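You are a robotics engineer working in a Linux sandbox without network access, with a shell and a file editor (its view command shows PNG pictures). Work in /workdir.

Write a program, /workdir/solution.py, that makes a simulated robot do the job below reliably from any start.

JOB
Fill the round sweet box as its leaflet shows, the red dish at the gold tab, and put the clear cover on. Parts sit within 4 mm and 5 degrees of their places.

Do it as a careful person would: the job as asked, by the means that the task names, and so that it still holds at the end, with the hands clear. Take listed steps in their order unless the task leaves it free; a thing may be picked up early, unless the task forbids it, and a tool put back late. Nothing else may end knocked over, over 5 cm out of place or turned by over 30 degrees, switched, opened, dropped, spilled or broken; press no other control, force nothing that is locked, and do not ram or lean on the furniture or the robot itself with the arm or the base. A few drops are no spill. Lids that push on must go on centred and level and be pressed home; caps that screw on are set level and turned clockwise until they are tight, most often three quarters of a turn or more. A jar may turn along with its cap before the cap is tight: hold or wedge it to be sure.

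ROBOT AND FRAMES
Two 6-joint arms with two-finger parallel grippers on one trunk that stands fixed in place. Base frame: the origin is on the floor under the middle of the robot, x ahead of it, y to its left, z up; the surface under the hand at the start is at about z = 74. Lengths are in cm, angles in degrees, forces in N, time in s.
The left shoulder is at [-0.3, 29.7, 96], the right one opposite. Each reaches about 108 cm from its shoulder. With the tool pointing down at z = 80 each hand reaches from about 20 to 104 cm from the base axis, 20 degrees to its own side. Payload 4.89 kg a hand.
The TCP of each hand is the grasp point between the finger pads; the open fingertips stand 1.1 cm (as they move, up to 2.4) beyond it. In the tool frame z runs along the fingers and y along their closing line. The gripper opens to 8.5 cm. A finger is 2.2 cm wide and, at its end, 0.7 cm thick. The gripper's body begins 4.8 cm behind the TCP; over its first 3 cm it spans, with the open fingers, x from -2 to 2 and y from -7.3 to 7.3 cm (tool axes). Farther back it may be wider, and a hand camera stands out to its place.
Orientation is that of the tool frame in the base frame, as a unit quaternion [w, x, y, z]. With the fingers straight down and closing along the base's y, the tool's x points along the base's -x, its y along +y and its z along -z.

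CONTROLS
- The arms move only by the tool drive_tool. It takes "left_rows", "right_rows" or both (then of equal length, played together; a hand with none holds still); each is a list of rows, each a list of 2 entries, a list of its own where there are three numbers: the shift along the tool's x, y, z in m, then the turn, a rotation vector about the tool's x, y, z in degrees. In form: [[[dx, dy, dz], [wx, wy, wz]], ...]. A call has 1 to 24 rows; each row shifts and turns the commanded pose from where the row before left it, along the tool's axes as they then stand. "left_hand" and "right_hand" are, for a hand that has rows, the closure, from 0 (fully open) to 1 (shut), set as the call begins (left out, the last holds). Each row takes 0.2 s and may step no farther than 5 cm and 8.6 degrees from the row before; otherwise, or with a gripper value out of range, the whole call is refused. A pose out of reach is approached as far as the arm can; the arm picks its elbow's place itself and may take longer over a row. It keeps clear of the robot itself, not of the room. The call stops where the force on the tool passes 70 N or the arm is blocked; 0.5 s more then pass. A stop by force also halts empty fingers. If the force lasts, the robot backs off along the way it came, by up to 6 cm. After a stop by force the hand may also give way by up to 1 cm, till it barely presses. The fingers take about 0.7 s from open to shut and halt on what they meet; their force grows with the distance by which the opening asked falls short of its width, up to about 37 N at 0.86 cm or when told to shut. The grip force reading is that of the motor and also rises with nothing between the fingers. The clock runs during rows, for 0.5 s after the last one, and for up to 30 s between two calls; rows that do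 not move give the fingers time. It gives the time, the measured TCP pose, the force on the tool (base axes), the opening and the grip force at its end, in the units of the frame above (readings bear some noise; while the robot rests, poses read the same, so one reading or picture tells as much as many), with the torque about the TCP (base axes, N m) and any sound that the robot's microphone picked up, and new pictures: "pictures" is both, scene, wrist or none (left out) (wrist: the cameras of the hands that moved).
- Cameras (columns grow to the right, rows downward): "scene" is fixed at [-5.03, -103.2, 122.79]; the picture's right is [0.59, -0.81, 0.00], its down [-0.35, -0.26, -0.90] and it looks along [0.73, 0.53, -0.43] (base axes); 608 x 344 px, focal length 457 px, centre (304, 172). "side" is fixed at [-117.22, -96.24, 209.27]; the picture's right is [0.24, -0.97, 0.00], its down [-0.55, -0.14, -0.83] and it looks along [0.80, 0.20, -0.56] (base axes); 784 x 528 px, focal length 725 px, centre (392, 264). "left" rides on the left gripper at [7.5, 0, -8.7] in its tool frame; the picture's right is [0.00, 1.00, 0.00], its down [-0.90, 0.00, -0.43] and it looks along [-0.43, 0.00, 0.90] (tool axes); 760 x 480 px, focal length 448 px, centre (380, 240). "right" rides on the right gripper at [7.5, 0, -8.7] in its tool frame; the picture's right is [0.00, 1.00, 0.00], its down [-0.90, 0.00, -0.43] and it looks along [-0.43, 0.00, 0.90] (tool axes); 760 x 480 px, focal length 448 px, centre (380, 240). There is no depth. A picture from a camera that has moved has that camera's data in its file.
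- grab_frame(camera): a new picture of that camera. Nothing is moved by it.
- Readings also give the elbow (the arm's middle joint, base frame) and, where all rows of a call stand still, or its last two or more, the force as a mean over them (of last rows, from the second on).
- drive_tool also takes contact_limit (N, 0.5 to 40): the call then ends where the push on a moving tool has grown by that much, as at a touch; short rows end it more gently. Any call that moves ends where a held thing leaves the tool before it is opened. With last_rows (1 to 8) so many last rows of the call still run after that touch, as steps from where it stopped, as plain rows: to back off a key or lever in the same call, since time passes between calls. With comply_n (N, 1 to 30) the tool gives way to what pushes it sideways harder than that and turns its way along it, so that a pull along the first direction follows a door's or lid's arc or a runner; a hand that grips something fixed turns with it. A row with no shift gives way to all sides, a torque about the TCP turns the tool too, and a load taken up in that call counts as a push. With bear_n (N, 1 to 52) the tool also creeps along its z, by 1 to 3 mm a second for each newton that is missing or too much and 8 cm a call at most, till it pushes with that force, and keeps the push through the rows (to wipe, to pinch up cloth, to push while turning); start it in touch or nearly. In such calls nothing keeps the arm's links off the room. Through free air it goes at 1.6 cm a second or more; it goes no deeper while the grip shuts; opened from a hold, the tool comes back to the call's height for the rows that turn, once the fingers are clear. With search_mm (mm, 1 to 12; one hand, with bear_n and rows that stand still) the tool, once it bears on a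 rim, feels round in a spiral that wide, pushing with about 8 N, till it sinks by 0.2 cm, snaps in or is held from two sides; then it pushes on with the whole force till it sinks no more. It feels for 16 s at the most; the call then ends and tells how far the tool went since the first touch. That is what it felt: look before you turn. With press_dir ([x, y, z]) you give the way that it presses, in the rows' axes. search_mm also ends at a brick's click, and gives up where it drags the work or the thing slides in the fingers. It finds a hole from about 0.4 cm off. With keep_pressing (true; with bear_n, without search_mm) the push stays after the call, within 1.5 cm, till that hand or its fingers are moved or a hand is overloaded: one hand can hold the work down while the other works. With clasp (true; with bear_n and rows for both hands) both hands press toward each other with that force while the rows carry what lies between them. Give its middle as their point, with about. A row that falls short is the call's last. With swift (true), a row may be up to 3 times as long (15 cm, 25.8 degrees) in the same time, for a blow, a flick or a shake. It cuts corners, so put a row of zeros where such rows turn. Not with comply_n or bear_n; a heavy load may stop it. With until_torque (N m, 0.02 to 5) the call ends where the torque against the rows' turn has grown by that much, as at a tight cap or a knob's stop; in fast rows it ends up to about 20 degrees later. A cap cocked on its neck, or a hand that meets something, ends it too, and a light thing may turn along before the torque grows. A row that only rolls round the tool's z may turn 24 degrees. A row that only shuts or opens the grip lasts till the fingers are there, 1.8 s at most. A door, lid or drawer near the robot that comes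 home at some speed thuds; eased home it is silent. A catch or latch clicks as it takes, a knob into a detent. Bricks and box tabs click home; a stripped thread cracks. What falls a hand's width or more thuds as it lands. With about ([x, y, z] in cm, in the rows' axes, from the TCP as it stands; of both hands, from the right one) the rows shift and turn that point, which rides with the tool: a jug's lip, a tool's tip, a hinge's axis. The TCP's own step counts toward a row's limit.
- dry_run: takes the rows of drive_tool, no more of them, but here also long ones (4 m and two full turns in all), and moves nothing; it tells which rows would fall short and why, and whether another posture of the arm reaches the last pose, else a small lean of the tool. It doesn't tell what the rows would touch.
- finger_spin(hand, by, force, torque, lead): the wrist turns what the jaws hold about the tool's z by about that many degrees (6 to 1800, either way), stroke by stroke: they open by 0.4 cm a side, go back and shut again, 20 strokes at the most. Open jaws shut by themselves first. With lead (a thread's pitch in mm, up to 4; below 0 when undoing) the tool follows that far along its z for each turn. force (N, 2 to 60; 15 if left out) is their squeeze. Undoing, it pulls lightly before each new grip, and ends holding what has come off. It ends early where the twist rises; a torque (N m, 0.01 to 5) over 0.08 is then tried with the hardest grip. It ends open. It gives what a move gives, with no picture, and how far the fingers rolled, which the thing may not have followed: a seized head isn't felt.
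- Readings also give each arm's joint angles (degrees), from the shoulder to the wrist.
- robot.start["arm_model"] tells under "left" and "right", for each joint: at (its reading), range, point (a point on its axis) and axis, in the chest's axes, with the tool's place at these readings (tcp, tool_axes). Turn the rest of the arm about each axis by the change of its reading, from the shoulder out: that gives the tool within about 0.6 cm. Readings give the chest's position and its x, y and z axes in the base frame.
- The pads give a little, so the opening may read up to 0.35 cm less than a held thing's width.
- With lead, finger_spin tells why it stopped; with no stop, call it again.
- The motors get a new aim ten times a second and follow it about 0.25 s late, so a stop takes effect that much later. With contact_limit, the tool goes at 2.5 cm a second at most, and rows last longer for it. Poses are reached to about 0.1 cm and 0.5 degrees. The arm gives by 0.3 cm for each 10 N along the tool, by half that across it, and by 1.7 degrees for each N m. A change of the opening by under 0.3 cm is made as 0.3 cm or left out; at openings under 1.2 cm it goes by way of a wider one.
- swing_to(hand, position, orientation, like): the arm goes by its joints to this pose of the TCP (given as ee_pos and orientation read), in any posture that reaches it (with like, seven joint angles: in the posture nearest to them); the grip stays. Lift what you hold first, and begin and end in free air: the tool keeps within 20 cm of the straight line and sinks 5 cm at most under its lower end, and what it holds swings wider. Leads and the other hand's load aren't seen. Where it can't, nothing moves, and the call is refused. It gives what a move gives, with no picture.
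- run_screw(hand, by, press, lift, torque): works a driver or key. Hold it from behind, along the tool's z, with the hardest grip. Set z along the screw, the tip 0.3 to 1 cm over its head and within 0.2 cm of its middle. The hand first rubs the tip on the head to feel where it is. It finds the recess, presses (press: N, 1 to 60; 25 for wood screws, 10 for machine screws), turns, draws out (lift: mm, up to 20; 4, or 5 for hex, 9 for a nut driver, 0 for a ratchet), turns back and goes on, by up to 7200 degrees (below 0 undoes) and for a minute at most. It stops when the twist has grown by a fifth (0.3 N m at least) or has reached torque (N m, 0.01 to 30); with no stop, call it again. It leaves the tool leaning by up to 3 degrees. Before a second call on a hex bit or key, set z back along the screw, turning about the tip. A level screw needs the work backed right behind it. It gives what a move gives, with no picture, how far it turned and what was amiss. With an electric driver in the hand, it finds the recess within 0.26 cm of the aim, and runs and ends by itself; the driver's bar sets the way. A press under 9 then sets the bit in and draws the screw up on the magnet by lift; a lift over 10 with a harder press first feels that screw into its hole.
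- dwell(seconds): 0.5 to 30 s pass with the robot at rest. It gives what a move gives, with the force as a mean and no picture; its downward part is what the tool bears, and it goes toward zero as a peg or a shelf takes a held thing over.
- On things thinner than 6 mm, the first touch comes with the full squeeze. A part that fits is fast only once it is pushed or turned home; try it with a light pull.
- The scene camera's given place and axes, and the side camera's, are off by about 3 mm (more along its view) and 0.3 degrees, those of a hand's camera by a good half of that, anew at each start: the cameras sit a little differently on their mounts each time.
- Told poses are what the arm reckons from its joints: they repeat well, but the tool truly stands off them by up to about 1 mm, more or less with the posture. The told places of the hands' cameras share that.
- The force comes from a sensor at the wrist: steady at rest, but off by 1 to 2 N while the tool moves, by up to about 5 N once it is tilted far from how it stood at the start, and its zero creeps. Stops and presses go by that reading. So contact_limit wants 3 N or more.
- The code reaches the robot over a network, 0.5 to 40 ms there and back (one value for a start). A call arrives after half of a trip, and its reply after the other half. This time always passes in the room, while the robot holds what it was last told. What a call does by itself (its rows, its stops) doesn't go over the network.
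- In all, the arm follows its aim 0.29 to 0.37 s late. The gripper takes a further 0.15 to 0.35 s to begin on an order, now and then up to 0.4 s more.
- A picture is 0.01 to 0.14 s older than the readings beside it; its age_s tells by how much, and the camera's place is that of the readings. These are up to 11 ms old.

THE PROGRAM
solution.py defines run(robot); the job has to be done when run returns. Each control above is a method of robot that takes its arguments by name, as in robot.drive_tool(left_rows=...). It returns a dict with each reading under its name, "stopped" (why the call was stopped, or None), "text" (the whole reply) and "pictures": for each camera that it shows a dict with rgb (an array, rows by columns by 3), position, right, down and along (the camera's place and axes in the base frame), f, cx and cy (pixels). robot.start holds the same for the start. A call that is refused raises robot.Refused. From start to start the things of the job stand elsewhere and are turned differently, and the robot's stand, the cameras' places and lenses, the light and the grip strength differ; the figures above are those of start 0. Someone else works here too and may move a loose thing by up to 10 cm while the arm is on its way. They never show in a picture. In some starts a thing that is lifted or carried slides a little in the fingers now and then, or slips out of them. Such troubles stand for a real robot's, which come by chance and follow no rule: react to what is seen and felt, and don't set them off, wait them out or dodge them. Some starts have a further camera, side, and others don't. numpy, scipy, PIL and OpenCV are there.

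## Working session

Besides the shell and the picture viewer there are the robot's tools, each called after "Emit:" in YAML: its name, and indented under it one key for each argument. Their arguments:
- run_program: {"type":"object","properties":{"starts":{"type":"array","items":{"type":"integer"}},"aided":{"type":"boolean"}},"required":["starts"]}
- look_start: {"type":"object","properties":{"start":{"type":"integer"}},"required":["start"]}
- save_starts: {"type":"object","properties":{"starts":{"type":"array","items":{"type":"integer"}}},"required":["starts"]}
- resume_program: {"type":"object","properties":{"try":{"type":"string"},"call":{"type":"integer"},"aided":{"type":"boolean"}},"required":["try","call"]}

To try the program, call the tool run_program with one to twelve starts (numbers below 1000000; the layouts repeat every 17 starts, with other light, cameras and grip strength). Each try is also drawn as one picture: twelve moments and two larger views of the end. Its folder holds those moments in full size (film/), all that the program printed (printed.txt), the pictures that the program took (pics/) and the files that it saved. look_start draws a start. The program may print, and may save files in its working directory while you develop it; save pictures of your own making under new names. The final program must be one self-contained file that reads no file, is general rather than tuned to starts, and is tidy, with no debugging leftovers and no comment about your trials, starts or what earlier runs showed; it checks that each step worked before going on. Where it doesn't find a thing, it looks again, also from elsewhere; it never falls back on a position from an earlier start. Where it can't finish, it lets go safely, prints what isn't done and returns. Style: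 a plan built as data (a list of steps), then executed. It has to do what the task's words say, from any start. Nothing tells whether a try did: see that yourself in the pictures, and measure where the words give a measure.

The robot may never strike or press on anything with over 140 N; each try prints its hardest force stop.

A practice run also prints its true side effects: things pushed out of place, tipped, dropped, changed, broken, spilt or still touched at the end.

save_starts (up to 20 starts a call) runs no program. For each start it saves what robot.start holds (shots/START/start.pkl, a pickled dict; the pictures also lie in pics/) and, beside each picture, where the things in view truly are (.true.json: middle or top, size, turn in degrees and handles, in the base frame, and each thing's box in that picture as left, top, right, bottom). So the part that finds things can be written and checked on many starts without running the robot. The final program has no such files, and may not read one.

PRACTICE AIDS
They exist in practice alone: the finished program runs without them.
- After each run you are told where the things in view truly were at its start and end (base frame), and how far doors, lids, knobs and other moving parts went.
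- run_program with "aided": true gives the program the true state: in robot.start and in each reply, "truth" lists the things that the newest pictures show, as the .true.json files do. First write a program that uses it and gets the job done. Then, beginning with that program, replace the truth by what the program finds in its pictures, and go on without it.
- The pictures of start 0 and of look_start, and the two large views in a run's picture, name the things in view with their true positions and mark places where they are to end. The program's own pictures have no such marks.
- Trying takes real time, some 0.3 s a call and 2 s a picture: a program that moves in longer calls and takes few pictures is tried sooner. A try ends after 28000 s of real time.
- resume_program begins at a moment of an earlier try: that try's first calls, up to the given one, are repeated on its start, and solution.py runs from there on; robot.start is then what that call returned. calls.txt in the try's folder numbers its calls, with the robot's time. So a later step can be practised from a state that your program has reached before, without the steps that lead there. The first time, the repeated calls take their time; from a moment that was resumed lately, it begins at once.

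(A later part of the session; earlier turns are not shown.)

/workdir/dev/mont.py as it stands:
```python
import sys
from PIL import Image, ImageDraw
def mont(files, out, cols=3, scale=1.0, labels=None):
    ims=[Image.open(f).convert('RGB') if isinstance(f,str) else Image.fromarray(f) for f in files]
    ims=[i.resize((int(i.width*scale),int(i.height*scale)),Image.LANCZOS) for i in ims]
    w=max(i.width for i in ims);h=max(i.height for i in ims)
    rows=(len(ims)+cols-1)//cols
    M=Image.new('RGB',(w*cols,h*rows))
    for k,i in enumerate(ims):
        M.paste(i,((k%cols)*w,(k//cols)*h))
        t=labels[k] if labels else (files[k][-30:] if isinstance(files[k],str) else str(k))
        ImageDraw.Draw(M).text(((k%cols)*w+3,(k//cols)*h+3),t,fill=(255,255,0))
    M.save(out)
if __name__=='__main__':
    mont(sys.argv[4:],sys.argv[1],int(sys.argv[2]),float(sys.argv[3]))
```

View /workdir/dev/a.png

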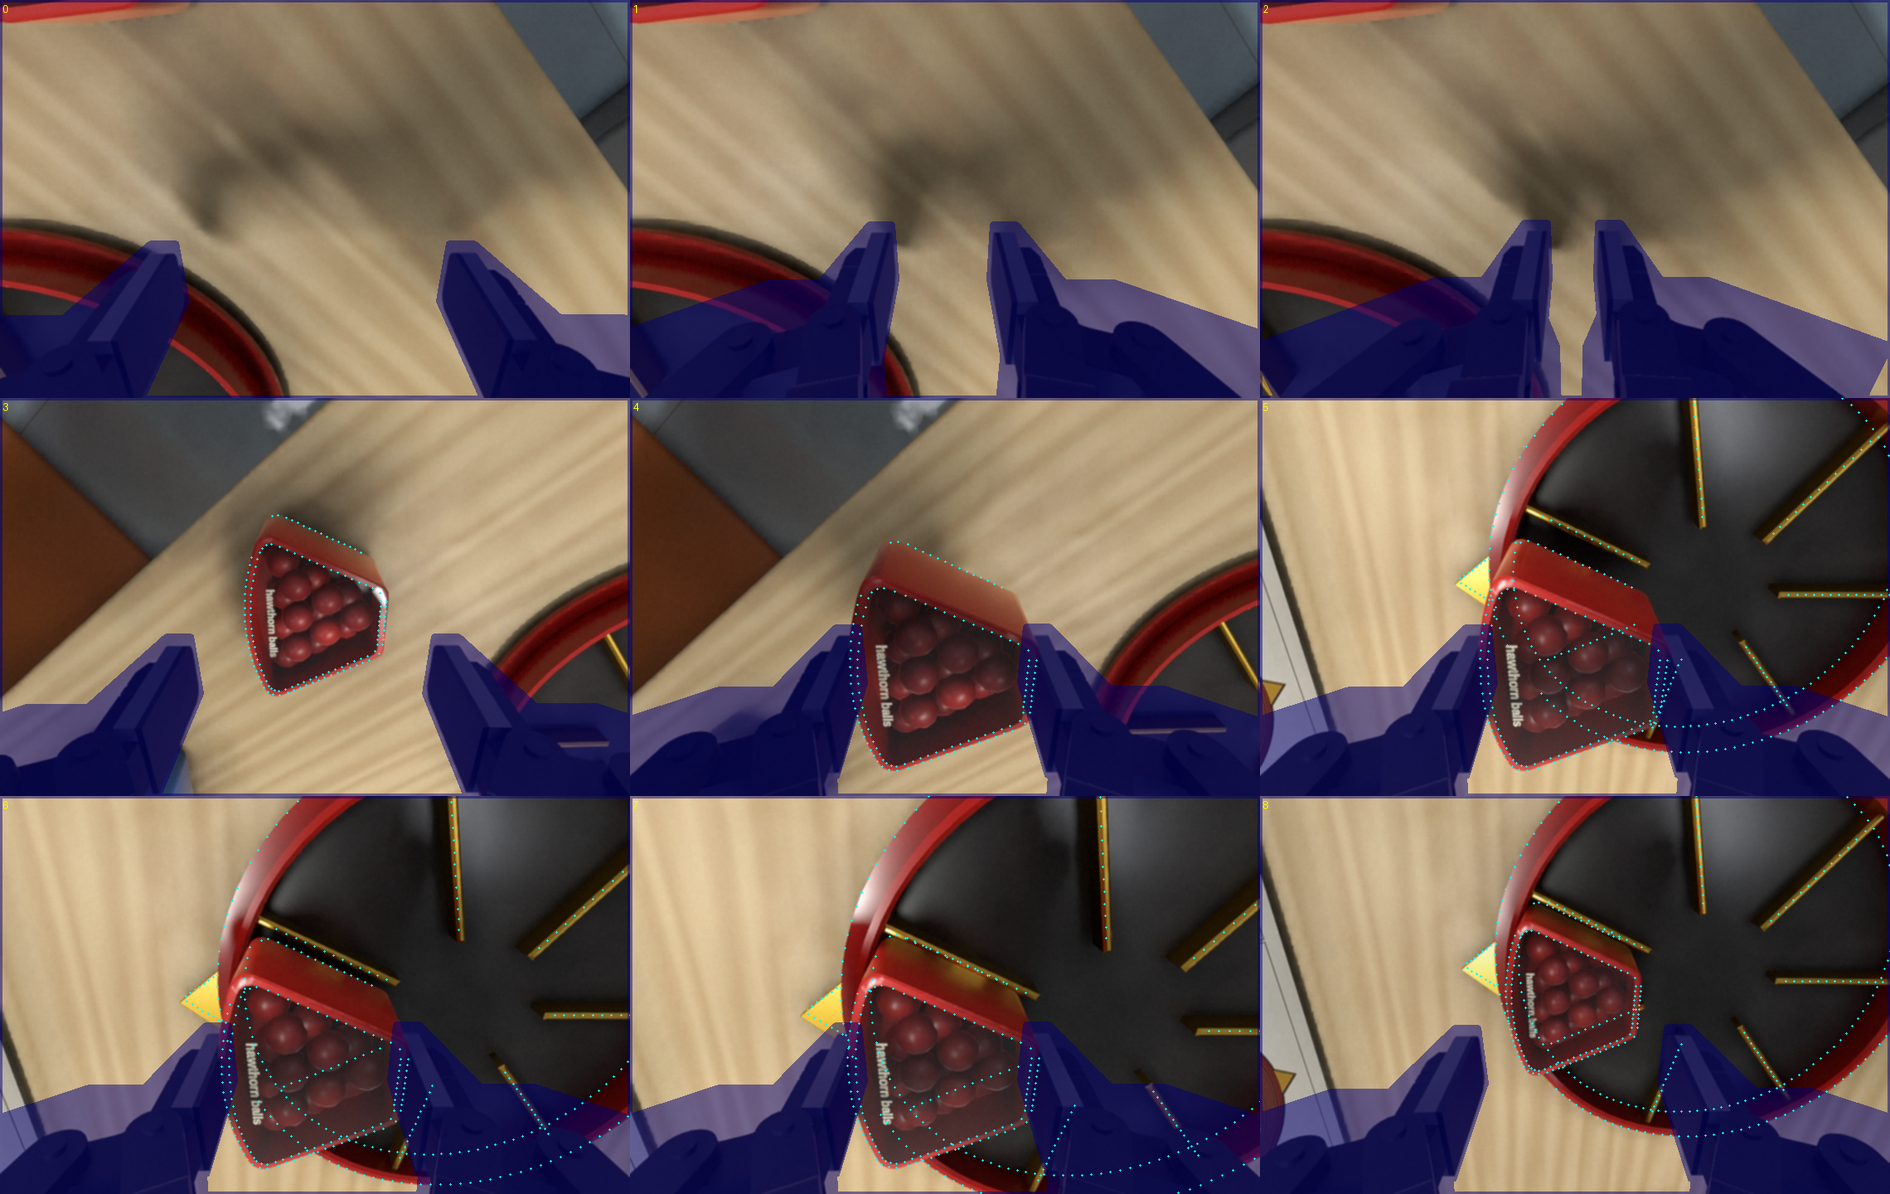

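```bash
cd /workdir; ls -la . src dev; cat src/a_geometry.py; cat src/b_shapes.py
```

```text
.:
total 36
drwxr-xr-x  8 agent agent 4096 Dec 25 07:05 .
drwxr-xr-x 22 root  root  4096 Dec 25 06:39 ..
drwxr-xr-x  2 agent agent 4096 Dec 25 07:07 dev
drwxr-xr-x  2 agent agent 4096 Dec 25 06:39 pics
drwxr-xr-x  5 agent agent 4096 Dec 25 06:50 runs
drwxr-xr-x 39 agent agent 4096 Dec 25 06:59 shots
-rw-r--r--  1 agent agent 3743 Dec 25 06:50 solution.py
drwxr-xr-x  2 agent agent 4096 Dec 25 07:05 src
drwxr-xr-x  3 agent agent 4096 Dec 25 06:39 start0

dev:
total 12160
drwxr-xr-x 2 agent agent    4096 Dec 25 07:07 .
drwxr-xr-x 8 agent agent    4096 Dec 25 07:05 ..
-rw-r--r-- 1 agent agent 2285052 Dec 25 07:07 a.png
-rw-r--r-- 1 agent agent    1952 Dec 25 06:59 colors.py
-rw-r--r-- 1 agent agent    1040 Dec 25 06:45 exp1.py
-rw-r--r-- 1 agent agent    1542 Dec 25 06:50 exp2.py
-rw-r--r-- 1 agent agent    2977 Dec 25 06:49 fitbox.py
-rw-r--r-- 1 agent agent    2927 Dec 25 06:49 fitdish.py
-rw-r--r-- 1 agent agent    2522 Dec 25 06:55 fitpot.py
-rw-r--r-- 1 agent agent    1338 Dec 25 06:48 geo.py
-rw-r--r-- 1 agent agent    1043 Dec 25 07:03 leaf.py
-rw-r--r-- 1 agent agent    2201 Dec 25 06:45 lib0.py
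-rw-r--r-- 1 agent agent 2876285 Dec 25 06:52 m1.png
-rw-r--r-- 1 agent agent 3504308 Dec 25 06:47 m2.png
-rw-r--r-- 1 agent agent 3714736 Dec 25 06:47 m3.png
-rw-r--r-- 1 agent agent     777 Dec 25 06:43 mont.py
-rw-r--r-- 1 agent agent    1190 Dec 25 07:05 t1.py
-rw-r--r-- 1 agent agent    1349 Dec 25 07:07 t2.py
-rw-r--r-- 1 agent agent     742 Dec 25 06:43 truth.py
-rw-r--r-- 1 agent agent    1314 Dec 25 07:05 vis.py

src:
total 36
drwxr-xr-x 2 agent agent  4096 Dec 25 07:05 .
drwxr-xr-x 8 agent agent  4096 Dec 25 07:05 ..
-rw-r--r-- 1 agent agent  2479 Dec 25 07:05 a_geometry.py
-rw-r--r-- 1 agent agent  6193 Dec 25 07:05 b_shapes.py
-rw-r--r-- 1 agent agent 14206 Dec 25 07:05 c_vision.py
"""Fill the round sweet box as its leaflet shows and put the clear cover on.

The right hand does the work. Its camera finds each part by fitting the part's
known outline to the picture: on the table, in the fingers and in the box.
Lengths are in cm, angles in degrees, forces in N; poses are 4 x 4 matrices.
"""
import math
from dataclasses import dataclass, field, replace

import cv2
import numpy as np
from scipy.spatial.transform import Rotation

TABLE = 74.0
SECTOR = 360 / 7
RING_ORDER = ("red", "orange", "yellow", "green", "blue", "purple", "pink")  # anticlockwise from the tab
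BOX_FLOOR = 0.72
SLOT_RADIUS = 6.42
FULL_GAP = 8.52
UP = np.array([0.0, 0.0, 1.0])


# ---------------------------------------------------------------- poses

def frame(position=(0, 0, 0), yaw=0.0):
    """The level pose at a position, turned about the vertical."""
    return motion([*position, 0, 0, yaw])


def motion(steps):
    """Poses from six-vectors: a shift, then a rotation vector."""
    steps = np.asarray(steps, float)
    poses = np.zeros(steps.shape[:-1] + (4, 4))
    turns = Rotation.from_rotvec(steps[..., 3:].reshape(-1, 3), degrees=True)
    poses[..., :3, :3] = turns.as_matrix().reshape(steps.shape[:-1] + (3, 3))
    poses[..., :3, 3] = steps[..., :3]
    poses[..., 3, 3] = 1
    return poses


def step_between(a, b):
    """The six-vector that leads from pose a to pose b, in the axes of a."""
    relative = np.linalg.inv(a) @ b
    return np.r_[relative[:3, 3], Rotation.from_matrix(relative[:3, :3]).as_rotvec(degrees=True)]


def moved(pose, steps, axes):
    """A pose after steps that are taken in the given axes."""
    return axes @ motion(steps) @ np.linalg.inv(axes) @ pose


def shifted(pose, shift):
    return frame(shift) @ pose


def carried(pose, points):
    """Points of a body in the frame that its pose, or each of its poses, is given in."""
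    return points @ np.swapaxes(pose[..., :3, :3], -1, -2) + pose[..., None, :3, 3]


def wrapped(angle):
    return (angle + 180) % 360 - 180


def heading(vector):
    return math.degrees(math.atan2(vector[1], vector[0]))


def direction(angle):
    return np.array([math.cos(math.radians(angle)), math.sin(math.radians(angle)), 0.0])


def lean(pose):
    """The angle between a pose's z axis and the vertical."""
    return math.degrees(math.acos(np.clip(pose[2, 2], -1, 1)))


def apart(a, b):
    """The level distance between two poses."""
    return float(np.linalg.norm(a[:2, 3] - b[:2, 3]))


# ---------------------------------------------------------------- what the parts look like

ANY, FAR, NEAR = (-99, 99), (0.03, 99), (-99, -0.15)


@dataclass
class Marks:
    """Points of a part at which a picture shows something known.

    Kinds: "tint" is a patch of a colour, "edge" a change of colour, "lip" an edge that is brighter
    on the side of the normal, "line" a thin gold strip. A point counts only where the ray from the
    camera runs along its normal, per unit of descent, by an amount within slopes.
    """
    kind: str
    points: np.ndarray
    normals: np.ndarray
    weight: float = 1.0
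    slopes: tuple = ANY
    width: float = 0.12
    tint: str = ""


@dataclass
class Shape:
    marks: list
    corners: np.ndarray          # its convex hull
    tint: str
    radius: float
    height: float
    spots: list                  # (inner radius, outer radius, weight) of its tint, seen from above
    spot_height: float
    is_round: bool = False
    top_marks: list = field(default_factory=list)   # the marks that still show once it is in the box


def circle(radius, z, count=48):
    angles = (np.arange(count) + 0.5) * 2 * np.pi / count
    normals = np.stack([np.cos(angles), np.sin(angles), 0 * angles], 1)
    return normals * radius + UP * z, normals


def wedge(inset, z):
    """The outline of a dish: a flat inner face, two sides and an outer arc, with round corners."""
    half, corner, middle = math.pi / 7, 0.67, 6.27
    outer, inner, side = 9.04 - corner, 3.5 + corner, 0.145 + corner
    along, across = np.array([math.cos(half), math.sin(half)]), np.array([math.sin(half), -math.cos(half)])
    start = along * (inner - side * across[0]) / along[0] + side * across
    end = along * math.sqrt(outer ** 2 - side ** 2) + side * across
    arc, flank = math.atan2(end[1], end[0]), math.pi / 2 + half
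    half_outline = (
        [((inner, start[1] * t), math.pi) for t in np.linspace(0.1, 0.9, 5)]
        + [(start, (math.pi + flank) / 2)]
        + [(start + (end - start) * t, flank) for t in np.linspace(0.03, 0.97, 14)]
        + [(end, angle) for angle in np.linspace(flank, arc, 5)[1:-1]]
        + [((outer * math.cos(angle), outer * math.sin(angle)), angle) for angle in np.linspace(arc, 0.02, 11)])
    points = np.array([(x - middle, y * sign, z) for sign in (1, -1) for (x, y), _ in half_outline])
    normals = np.array([(math.cos(a), math.sin(a) * sign, 0) for sign in (1, -1) for _, a in half_outline])
    return points + normals * (corner - inset), normals


def dish_shape(colour):
    top = 3.85
    rim = [Marks("lip", *wedge(0.22, top), 1.5, width=0.11),
           Marks("edge", *wedge(0, top), 1.0, FAR, width=0.11),
           Marks("tint", *wedge(0.12, top), 1.0, tint=colour)]
    body = [Marks("edge", *wedge(0.06, 0.1), 0.3, NEAR),
            Marks("tint", *wedge(0, 1.2), 0.5, (-99, -0.25), tint=colour),
            Marks("tint", *wedge(1.1, top), 0.3, tint=colour),
            Marks("tint", *wedge(-0.3, top), -1.0, FAR, tint=colour),
            Marks("tint", *wedge(-0.3, 0), -0.7, (-99, 0), tint=colour)]
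    corners = np.vstack([wedge(0, 0)[0], wedge(0, top)[0]])
    return Shape(rim + body, corners, colour, 4.1, top, [(0, 3, 1), (5.5, 7, -1)], 2.8, top_marks=rim)


def pot_shape():
    lid = [Marks("edge", *circle(3.2, 3.4), 1.5),
           Marks("edge", *circle(0.87, 5.22, 16), 0.4, FAR),
           Marks("tint", *circle(2.8, 3.45), 1.0, tint="white"),
           Marks("tint", *circle(0.6, 4.8, 12), 0.8, tint="yellow")]
    body = [Marks("edge", *circle(3.2, 0.45), 0.3, NEAR),
            Marks("tint", *circle(3.6, 3.4), -1.0, FAR, tint="white")]
    corners = np.vstack([circle(3.2, 0)[0], circle(3.2, 3.5)[0], circle(0.9, 5.3)[0]])
    return Shape(lid + body, corners, "white", 3.2, 5.3, [(1.3, 2.9, 1), (4.5, 6, -1)], 3.4, True, lid)


def cover_shape():
    marks = [Marks("line", *circle(10.18, 0.32, 120), 2.0, width=0.42),
             Marks("edge", *circle(1.6, 6.26, 24), 0.4, (-99, -0.05)),
             Marks("tint", *circle(1.3, 6.7, 16), 0.6, (-99, 0), tint="gold")]
    corners = np.vstack([circle(10.3, 0)[0], circle(10.3, 6)[0], circle(1.4, 8.6)[0]])
    return Shape(marks, corners, "gold", 10.3, 8.6, [(9.95, 10.4, 1), (9, 9.6, -0.5), (10.8, 11.4, -0.5)],
                 0.3, True, marks)


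def box_shape():
    spokes = [(direction((k + 0.5) * SECTOR), r) for k in range(7) for r in np.linspace(3.8, 8.6, 13)]
    dividers = (np.array([way * r + UP * 1.83 for way, r in spokes]),
                np.array([np.cross(UP, way) for way, _ in spokes]))
    flanks = [(sign, t) for sign in (1, -1) for t in np.linspace(0.1, 0.85, 7)]
    tab_edge = np.array([(12.4 - 1.8 * t, 1.3 * t * sign, 0.2) for sign, t in flanks])
    tab_normals = np.array([(0.585, 0.81 * sign, 0) for sign, _ in flanks])
    tab_middle = tab_edge * (1, 0.4, 1) - (0.15, 0, 0)
    marks = [Marks("line", *dividers, 1.5, width=0.3),
             Marks("edge", *circle(9.83, 2.3, 120), 0.6, (0.55, 99)),
             Marks("edge", *circle(10.6, BOX_FLOOR + 0.03, 120), 0.8, (-0.25, 0.43)),
             Marks("edge", *circle(9.41, BOX_FLOOR + 0.01, 120), 0.3, (0.08, 99)),
             Marks("edge", *circle(9.41, 2.15, 120), 0.5, (-1.2, -0.08)),
             Marks("tint", *circle(9.68, 2.3), 1.0, tint="red"),
             Marks("tint", *circle(11.0, 0), -0.5, (-99, 0.4), tint="red"),
             Marks("edge", tab_edge, tab_normals, 0.3),
             Marks("tint", tab_middle, tab_normals, 0.5, tint="gold"),
             Marks("tint", tab_edge + 0.4 * tab_normals, tab_normals, -0.3, tint="gold")]
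    corners = np.vstack([circle(10.6, 0)[0], circle(9.85, 2.3)[0]])
    return Shape(marks, corners, "red", 10.6, 2.3, [(9.2, 10.2, 1), (4, 8, -0.5), (11.8, 13, -0.5)], 1.8)


SHAPES = {colour: dish_shape(colour) for colour in RING_ORDER}
SHAPES.update(pot=pot_shape(), cover=cover_shape(), box=box_shape())

# The place of each part in the frame of the box, whose x axis points at the tab.
PLACES = {colour: frame(direction(k * SECTOR) * SLOT_RADIUS + UP * BOX_FLOOR, k * SECTOR)
          for k, colour in enumerate(RING_ORDER)}
PLACES.update(pot=frame(UP * BOX_FLOOR), cover=frame(UP * BOX_FLOOR))
```

```bash
cd /workdir; cat src/c_vision.py; cat dev/vis.py; cat dev/t2.py; cat dev/lib0.py; cat dev/exp2.py
```

```text
# ---------------------------------------------------------------- pictures

# Hue, its tolerance and the least saturation of each colour, with the light balanced on the wood.
TINTS = {"red": (1, 11, 0.33), "orange": (23, 7, 0.48), "yellow": (48, 9, 0.5), "green": (115, 38, 0.24),
         "blue": (217, 17, 0.33), "purple": (278, 24, 0.24), "pink": (335, 11, 0.2), "gold": (45, 12, 0.46)}
WOOD_CHROMA = np.array([0.125, -0.24])     # log of red and of blue over green


def ramp(value, middle, width):
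    return np.clip((value - middle) / width + 0.5, 0, 1)


def fingertip(gap):
    """How far the fingertips stand beyond the TCP at an opening."""
    return float(np.interp(gap, (0, 1.7, 3.4, 5.6, 7.2, FULL_GAP), (2.4, 2.36, 2.26, 1.92, 1.51, 1.03)))


def finger_blocks(gap):
    """Convex blocks, in the tool frame, that enclose the fingers and their links."""
    tip, blocks = fingertip(gap), []
    for sign in (1, -1):
        for slices in (((1.15, 0, 0.8, tip), (1.15, 0, 1.7, tip - 3.9)),
                       ((1.5, 0.2, 2.6, tip - 3.6), (2.0, -0.6, 5.0, tip - 6.2))):
            blocks.append(np.array([(x, sign * (gap / 2 + y), z) for half, inner, outer, z in slices
                                    for x in (half, -half) for y in (inner, outer)]))
    return blocks


class View:
    """One picture, with its camera and, for the hand's camera, the tool's pose and the fingers."""

    def __init__(self, picture, tool=None, gap=FULL_GAP, correction=np.eye(4)):
        self.told = camera_pose(picture)
        self.camera = self.told @ correction
        self.tool = tool
        self.focal = picture["f"]
        self.centre = np.array([picture["cx"], picture["cy"]]) - 0.5
        self.colour = self.balanced(cv2.GaussianBlur(np.asarray(picture["rgb"], np.float32), (0, 0), 0.8))
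        self.hue, self.saturation, self.value = cv2.split(cv2.cvtColor(self.colour + 3, cv2.COLOR_RGB2HSV))
        self.tints = {}
        self.clear = np.zeros(self.hue.shape, np.float32)
        self.clear[3:-3, 3:-3] = 1
        if tool is not None:
            self.clear = self.masked([carried(tool, block) for block in finger_blocks(gap)])

    @staticmethod
    def balanced(colour):
        coarse = colour[::4, ::4].reshape(-1, 3) + 6
        chroma = np.log(coarse[:, ::2] / coarse[:, 1:2])
        wood = (np.abs(chroma - WOOD_CHROMA) < 0.14).all(1) & (coarse[:, 1] > 70) & (coarse[:, 0] < 255)
        if wood.mean() < 0.05:
            return colour
        red, blue = np.exp(WOOD_CHROMA - np.median(chroma[wood], 0))
        return colour * np.float32([red, 1, blue])

    def tint(self, name):
        """How well each pixel agrees with a colour, from 0 to 1."""
        if name not in self.tints:
            if name == "white":
                level = np.percentile(self.value[::4, ::4], 75)
                likeness = (1 - ramp(self.saturation, 0.19, 0.08)) * ramp(self.value, 0.5 * level, 0.2 * level)
            else:
                hue, tolerance, least = TINTS[name]
                likeness = ((1 - ramp(np.abs(wrapped(self.hue - hue)), tolerance + 2, 6))
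                            * ramp(self.saturation, least, 0.12) * ramp(self.saturation * self.value, 12, 8))
            self.tints[name] = likeness.astype(np.float32)
        return self.tints[name]

    def project(self, points, camera=None):
        camera = self.camera if camera is None else camera
        local = (points - camera[:3, 3]) @ camera[:3, :3]
        return self.centre + self.focal * local[..., :2] / np.maximum(local[..., 2:], 0.5)

    def masked(self, bodies):
        """The usable part of the picture, less what the convex bodies hide."""
        clear = self.clear.copy()
        for corners in bodies:
            hull = cv2.convexHull(np.clip(self.project(corners), -9000, 9000).round().astype(np.int32))
            cv2.fillConvexPoly(clear, hull, 0)
            cv2.polylines(clear, [hull], True, 0, 5)
        return clear


def camera_pose(picture):
    pose = np.eye(4)
    pose[:3, :3] = Rotation.from_matrix(np.array([picture[k] for k in ("right", "down", "along")]).T).as_matrix()
    pose[:3, 3] = picture["position"]
    return pose


def sample(image, pixels):
    grid = pixels.reshape(-1, pixels.shape[-2], 2).astype(np.float32)
    values = cv2.remap(image, grid, None, cv2.INTER_LINEAR, borderMode=cv2.BORDER_CONSTANT)
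    return values.reshape(pixels.shape[:-1] + image.shape[2:])


def goldness(colour):
    return np.minimum(colour[..., 0], colour[..., 1] * 1.15) - colour[..., 2]


# ---------------------------------------------------------------- fitting outlines to pictures

@dataclass
class Sight:
    """Marks of a body, to be matched with the usable part of one picture."""
    view: View
    marks: list
    clear: np.ndarray

    def facing(self, marks, poses):
        eye = carried(np.linalg.inv(poses), self.view.camera[None, :3, 3])
        rays = marks.points - eye
        slope = (rays * marks.normals).sum(-1) / np.maximum(-rays[..., 2], 0.01)
        return (slope > marks.slopes[0]) & (slope < marks.slopes[1])

    def score(self, poses):
        """How well the picture shows the body at each pose: about 1 at best, 0 for nothing."""
        view, total = self.view, 0
        for marks in self.marks:
            pixels = view.project(carried(poses, marks.points))
            if marks.kind == "tint":
                value = sample(view.tint(marks.tint), pixels)
            else:
                inner, outer = (sample(view.colour, view.project(carried(poses, marks.points + side * marks.normals)))
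                                for side in (-marks.width, marks.width))
                level = (inner + outer).mean(-1) / 2 + 25
                if marks.kind == "edge":
                    value = np.tanh(np.linalg.norm(outer - inner, axis=-1) / level / 0.45)
                elif marks.kind == "lip":
                    value = np.tanh((outer.max(-1) - inner.max(-1)) / level / 0.25)
                else:
                    beside = np.maximum(goldness(inner), goldness(outer))
                    value = np.tanh(np.maximum(goldness(sample(view.colour, pixels)) - beside, 0) / level / 0.2)
            facing, clear = self.facing(marks, poses), sample(self.clear, pixels)
            value = value * clear + 0.25 * (1 - clear)
            total = total + marks.weight * ((value * facing).sum(-1) + 0.25) / (facing.sum(-1) + 1)
        return total / sum(max(marks.weight, 0) for marks in self.marks)

    def in_view(self, pose):
        """The share of the body's marks that the usable part of the picture holds."""
        points = np.vstack([marks.points for marks in self.marks])
        return float(sample(self.clear, self.view.project(carried(pose, points))).mean())

    def edges(self, pose, reach):
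        """Looks across each visible outline point for the edge: (points, pixels, normals, strong)."""
        view, found = self.view, []
        offsets = np.arange(-reach - 4, reach + 4.01, 0.5)
        for marks in self.marks:
            if marks.kind == "tint":
                continue
            pixels = view.project(carried(pose, marks.points))
            use = self.facing(marks, pose) & (sample(self.clear, pixels) > 0.99)
            if not use.any():
                continue
            points, normals, pixels = marks.points[use], marks.normals[use], pixels[use]
            along = view.project(carried(pose, points + 0.1 * np.cross(UP, normals))) - pixels
            along /= np.linalg.norm(along, axis=1, keepdims=True) + 1e-9
            across = along[:, ::-1] * (1, -1)
            scale = ((view.project(carried(pose, points + 0.1 * normals)) - pixels) * across).sum(1) * 10
            across *= np.sign(scale)[:, None]
            line = pixels[:, None] + offsets[:, None] * across[:, None]
            profile = sum(sample(view.colour, line + k * along[:, None]) for k in (-2, 0, 2)) / 3
            level = profile.mean((1, 2)) + 25
            if marks.kind == "line":
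                beside = (np.abs(scale) * marks.width)[:, None, None] * across[:, None]
                middle, left, right = (goldness(sample(view.colour, line + k * beside)) for k in (0, -1, 1))
                response = (2 * goldness(profile) + middle) / 3 - (left + right) / 2
                blur = max(1.0, float(np.median(np.abs(scale))) * marks.width * 0.6)
                response = cv2.GaussianBlur(response.astype(np.float32), (0, 0), blur, sigmaY=0.01)
            else:
                change = np.zeros_like(profile)
                change[:, 2:-2] = profile[:, 4:] - profile[:, :-4]
                response = np.linalg.norm(change, axis=-1)
                if marks.kind == "lip":
                    brightest = profile.max(-1)
                    response[:, 2:-2] *= brightest[:, 4:] > brightest[:, :-4]
            window = np.exp(-0.25 * (offsets / reach) ** 2) * (np.abs(offsets) <= reach)
            peak, rows = (response * window).argmax(1).clip(1, len(offsets) - 2), np.arange(len(points))
            before, at, after = (response[rows, peak + k] for k in (-1, 0, 1))
            exact = offsets[peak] + np.clip(0.25 * (after - before) / (2 * at - before - after + 1e-6), -0.3, 0.3)
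            strong = (at > 0.07 * level) & (at >= before) & (at >= after)
            found.append((points, pixels + exact[:, None] * across, across, strong))
        if not found:
            return np.zeros((0, 3)), np.zeros((0, 2)), np.zeros((0, 2)), np.zeros(0, bool)
        return tuple(np.concatenate(column) for column in zip(*found))


@dataclass
class Fit:
    pose: np.ndarray
    score: float
    agreement: float     # the share of the visible outline that lies on an edge
    count: int           # the number of points that do


def total_score(sights, poses):
    return sum(sight.score(poses) for sight in sights) / len(sights)


def climb(sights, seeds, spread, axes=None, rounds=5, count=90):
    """Searches round each seed pose for a better score; gives the poses, best first."""
    random = np.random.default_rng(0)
    poses = np.array(seeds)
    spread = np.array(spread, float)
    for _ in range(rounds):
        steps = random.normal(size=(len(poses), count, 6)) * spread
        steps[:, 0] = 0
        own = poses[:, None] if axes is None else axes
        trials = moved(poses[:, None], steps, own)
        scores = total_score(sights, trials.reshape(-1, 4, 4)).reshape(len(poses), count)
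        poses = trials[np.arange(len(poses)), scores.argmax(1)]
        spread = spread * 0.55
    return poses[np.argsort(-scores.max(1))]


def robust_solve(residuals, start, centre, sigma):
    """Gauss-Newton with outliers damped, drawn toward a centre; entries with sigma 0 stay."""
    x, free = np.array(start, float), np.flatnonzero(sigma)
    for _ in range(4):
        error = residuals(x)
        slopes = np.stack([(residuals(x + 0.01 * np.eye(len(x))[k]) - error) / 0.01 for k in free], 1)
        weights = 0.25 / (1 + (error / 0.8) ** 2)
        pull = 1 / np.asarray(sigma)[free] ** 2
        x[free] -= np.linalg.solve((slopes.T * weights) @ slopes + np.diag(pull),
                                   (slopes.T * weights) @ error + pull * (x - centre)[free])
    return x


def refine(sights, pose, sigma, axes=None, reaches=(3, 2, 2)):
    """Moves a pose until the outline lies on the edges; sigma tells how freely, along each axis."""
    axes = pose if axes is None else axes
    step = np.zeros(6)
    for reach in reaches:
        found = [(sight.view, *sight.edges(moved(pose, step, axes), reach)) for sight in sights]

        def residuals(x):
            trial = moved(pose, x, axes)
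            return np.concatenate([((view.project(carried(trial, points)) - pixels) * across).sum(1)[strong]
                                   for view, points, pixels, across, strong in found])

        step = robust_solve(residuals, step, np.zeros(6), sigma)
    pose = moved(pose, step, axes)
    count = int((np.abs(residuals(step)) < 1.2).sum())
    visible = sum(len(entry[1]) for entry in found)
    return Fit(pose, float(total_score(sights, pose[None])[0]), count / max(visible, 1), count)


def likely_spots(view, shape, clear, middle, half, most=3):
    """Places within a square of the table at which the shape's colour shows its pattern."""
    cell = 0.25 if shape.radius > 6 else 0.4
    ticks = np.arange(-half - shape.radius, half + shape.radius, cell)
    grid = np.stack([*np.meshgrid(middle[0] + ticks, middle[1] + ticks),
                     np.full((len(ticks),) * 2, TABLE + shape.spot_height)], -1)
    tint = sample(view.tint(shape.tint) * clear, view.project(grid))
    size = int(max(outer for _, outer, _ in shape.spots) / cell) + 1
    radii = np.hypot(*np.mgrid[-size:size + 1, -size:size + 1]) * cell
    rings = [((radii >= inner) & (radii <= outer), weight) for inner, outer, weight in shape.spots]
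    response = cv2.filter2D(tint, -1, sum(ring * weight / ring.sum() for ring, weight in rings).astype(np.float32),
                            borderType=cv2.BORDER_CONSTANT)
    distance = np.linalg.norm(grid[..., :2] - middle[:2], axis=-1)
    response[distance > half] = 0
    spots = []
    while len(spots) < most and response.max() > 0.06:
        spot = grid[np.unravel_index(response.argmax(), response.shape)]
        spots.append(spot[:2])
        response[np.linalg.norm(grid - spot, axis=-1) < 4] = 0
    return spots


def standing_freedom(shape, shift, turn):
    return (shift, shift, 0, 0, 0, 0 if shape.is_round else turn)


def detect(sight, shape, middle, half, floor=TABLE):
    """The best fit of a shape that stands level within some distance of a point, or None."""
    yaws = [0] if shape.is_round else np.arange(14) * SECTOR / 2
    fits = []
    for spot in likely_spots(sight.view, shape, sight.clear, np.asarray(middle), half):
        seeds = [frame((*spot, floor), yaw) for yaw in yaws]
        seeds = climb([sight], seeds, standing_freedom(shape, 0.5, 8), rounds=2, count=max(50, 200 // len(yaws)))
        best = climb([sight], seeds[:4], standing_freedom(shape, 0.25, 4))[0]
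        fits.append(refine([sight], best, standing_freedom(shape, 1, 10)))
    return max(fits, key=lambda fit: fit.score, default=None)

import sys,os,pickle,json,time,glob
sys.path.insert(0,'/workdir/dev')
exec(''.join(open(f).read() for f in sorted(glob.glob('/workdir/src/*.py'))),globals())
from mont import mont
NAME={'round':'box','white':'pot','clear':'cover'}
def tpose(things):
    T={}
    for t in things:
        n=t['name'].split()[0]; n=NAME.get(n,n)
        if n not in SHAPES or 'yaw' not in t: continue
        c=np.array(t['centre'],float); y=t['yaw']-90
        if n=='box': c=c-0.9*direction(y)
        T[n]=frame((c[0],c[1],t['foot_top_z'][0]),y)
    return T
def tool_of(pic):
    M=np.eye(4); M[:3,:3]=Rotation.from_matrix(np.array([[0,1,0],[-.9027,0,-.4303],[-.4303,0,.9027]]).T).as_matrix(); M[:3,3]=[7.5,0,-8.73]
    return camera_pose(pic)@np.linalg.inv(M)
def overlay(view,items,k=1,clear=None):
    im=np.clip(view.colour,0,255).astype(np.uint8)
    c=view.clear if clear is None else clear
    im[c==0]=im[c==0]//2+np.uint8([0,0,60])
    im=cv2.resize(im,None,fx=k,fy=k,interpolation=cv2.INTER_CUBIC)
    for marks,pose in items:
        s=Sight(view,marks,c)
        for m in marks:
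            if m.kind=='tint': continue
            for p in view.project(carried(pose,m.points[s.facing(m,pose)])):
                if abs(p).max()<5000: cv2.circle(im,(int((p[0]+.5)*k),int((p[1]+.5)*k)),1,(0,255,255),-1)
    return im
exec(open('/workdir/dev/vis.py').read())
corr=motion([0.052,0.177,-0.04,0.117,0.125,0.055])
L=pickle.load(open('runs/004_start0/log.pkl','rb'))
gaps=[8.51,7.24,5.63,3.43,1.72,7.72,7.72]+[5.57]*9+[6.2,6.2]
ims=[]
for (tag,r),gap in zip(L,gaps):
    p=r['pictures']['right']; v=View(p,tool_of(p),gap,corr); T=tpose(r['truth']); items=[]
    if tag!='gap':
        sh=SHAPES['red']; si=Sight(v,sh.marks,v.clear); t0=time.time()
        s=climb([si],[T['red']],(.2,.2,.2,2,2,2))[0]
        f=refine([si],s,(1,1,1,10,10,10))
        print(tag,f'{time.time()-t0:.2f}s',round(f.score,2),round(f.agreement,2),f.count,'vs truth',step_between(T['red'],f.pose).round(2),'in tool',step_between(v.tool@motion([0,0,4.1,180,0,0])@frame(yaw=90),f.pose).round(2))
        items.append((sh.marks,f.pose))
        if 'box' in T and apart(T['box'],f.pose)<12:
            c=v.masked([carried(f.pose,sh.corners)]); si=Sight(v,SHAPES['box'].marks,c)
            b=refine([si],climb([si],[T['box']],(.2,.2,0,0,0,2))[0],(1,1,0,0,0,10))
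            print('     box',round(b.score,2),round(b.agreement,2),b.count,b.pose[:2,3].round(2),round(heading(b.pose[:3,0]),2),'dish in slot',step_between(b.pose@PLACES['red'],f.pose).round(2)); items.append((SHAPES['box'].marks,b.pose))
    ims.append(overlay(v,items))
mont([ims[i] for i in (0,3,4,5,8,9,10,11,17)],'dev/a.png',3,.83)
import math, pickle
import numpy as np
from scipy.spatial.transform import Rotation as Rot
DOWN=np.diag([-1.,1.,-1.])
def rz(a): return Rot.from_euler('z',a,degrees=True).as_matrix()
def quat_R(q): return Rot.from_quat([q[1],q[2],q[3],q[0]]).as_matrix()
class Arm:
    def __init__(s,robot):
        s.r=robot; s.last=robot.start; s.log=[]
        s.p=np.array(s.last['right_ee_pos']); s.R=quat_R(s.last['right_orientation'])
        M=s.R@DOWN; s.yaw=math.degrees(math.atan2(M[1,0],M[0,0])); s.tilt=np.zeros(3)
    def go(s,p,yaw=None,tilt=(0,0,0),step=4.0,**kw):
        p=np.array(p,float); yaw=s.yaw if yaw is None else yaw; tilt=np.array(tilt,float)
        n=max(1,int(math.ceil(max(np.linalg.norm(p-s.p)/step,(abs(yaw-s.yaw)+np.linalg.norm(tilt-s.tilt))/8))))
        rows=[];p0=s.p.copy()
        for k in range(1,n+1):
            t=k/n; pk=p0+(p-p0)*t
            Rk=Rot.from_rotvec(s.tilt+(tilt-s.tilt)*t,degrees=True).as_matrix()@rz(s.yaw+(yaw-s.yaw)*t)@DOWN
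            rows.append([(s.R.T@(pk-s.p)/100).tolist(),Rot.from_matrix(s.R.T@Rk).as_rotvec(degrees=True).tolist()])
            s.p,s.R=pk,Rk
        s.yaw,s.tilt=yaw,tilt
        for i in range(0,n,24):
            s.last=s.r.drive_tool(right_rows=rows[i:i+24],**kw)
        s.rep('go')
        return s.last
    def rep(s,tag):
        L=s.last
        e=Rot.from_matrix(quat_R(L['right_orientation'])@s.R.T).as_rotvec(degrees=True)
        print(tag,'t',L['time'],'cmd',s.p.round(2),round(s.yaw,1),'err',(np.array(L['right_ee_pos'])-s.p).round(2),e.round(2),'F',L['right_ft_force'],'gap',L['right_finger_gap'],L['right_grasp_force'],'q',L['right_joint angles'],L['stopped'])
    def grip(s,c,n=1):
        s.last=s.r.drive_tool(right_rows=[[[0,0,0],[0,0,0]]]*n,right_hand=c); s.rep('grip')
    def pic(s,tag,cam='right'):
        r=s.r.grab_frame(camera=cam)
        s.log.append((tag,r)); 
        return r
    def save(s):
        pickle.dump([(t,dict(r)) for t,r in s.log],open('log.pkl','wb'))
def T(r,name):
    tr=r['truth']
    if isinstance(tr,dict):
        tr=tr.get('things') or [t for v in tr.values() for t in (v['things'] if isinstance(v,dict) else v)]
    return [t for t in tr if t['name'].startswith(name)][0]
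def resync(a):
    a.p=np.array(a.last['right_ee_pos'])
def run(robot):
    a=Arm(robot); S=robot.start
    b=T(S,'round'); t=b['yaw']-90; bc=np.array([61.914,-55.961]); t=-44.3
    a.go([52,-44,80],0)
    for c in (0,.15,.34,.6,.8):
        a.grip(c,2)
        a.go([52,-44,77.5]); a.pic('gap')
        a.go([52,-44,74.5],contact_limit=4,step=.25); print(a.last['text'].split('\n')[-3:])
        robot.dwell(seconds=.5); a.last=robot.drive_tool(right_rows=[[[0,0,0],[0,0,0]]]*2); a.rep('still'); resync(a)
        a.go([52,-44,79])
    a.grip(.1,2)
    d=np.array([41.673,-49.31]); dy=-174.05
    a.go([d[0],d[1],82],dy+90); a.pic('pre')
    a.go([d[0],d[1],78.1],contact_limit=5); a.pic('down')
    a.grip(1); a.pic('held0')
    a.go([d[0],d[1],83]); a.pic('held1'); print(a.last['text'])
    u=np.array([np.cos(np.radians(t)),np.sin(np.radians(t))]); s=bc+6.4*u
    a.go([s[0],s[1],83],t+90); a.pic('held2')
    a.go([s[0],s[1],80.8]); a.pic('held3')
    a.go([s[0],s[1],78.3],contact_limit=4,step=.25); print(a.last['text']); resync(a); a.pic('held4')
    for dv in (u*.5,-u*.5,np.array([-u[1],u[0]])*.5,np.array([u[1],-u[0]])*.5):
        z=79.05
        a.go([s[0],s[1],z])
        a.go([s[0]+dv[0],s[1]+dv[1],z],contact_limit=3,step=.05); r=a.pic('side'); print(dv,np.array(a.last['right_ee_pos'][:2])-s,T(r,'round'),T(r,'red'));resync(a)
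    a.go([s[0],s[1],z]); a.go([s[0],s[1],78.3],contact_limit=4,step=.1); resync(a)
    a.grip(.27); a.pic('open'); a.go(a.p+[0,0,5]); r=a.pic('after'); print(T(r,'round'),T(r,'red'))
    a.save()
```

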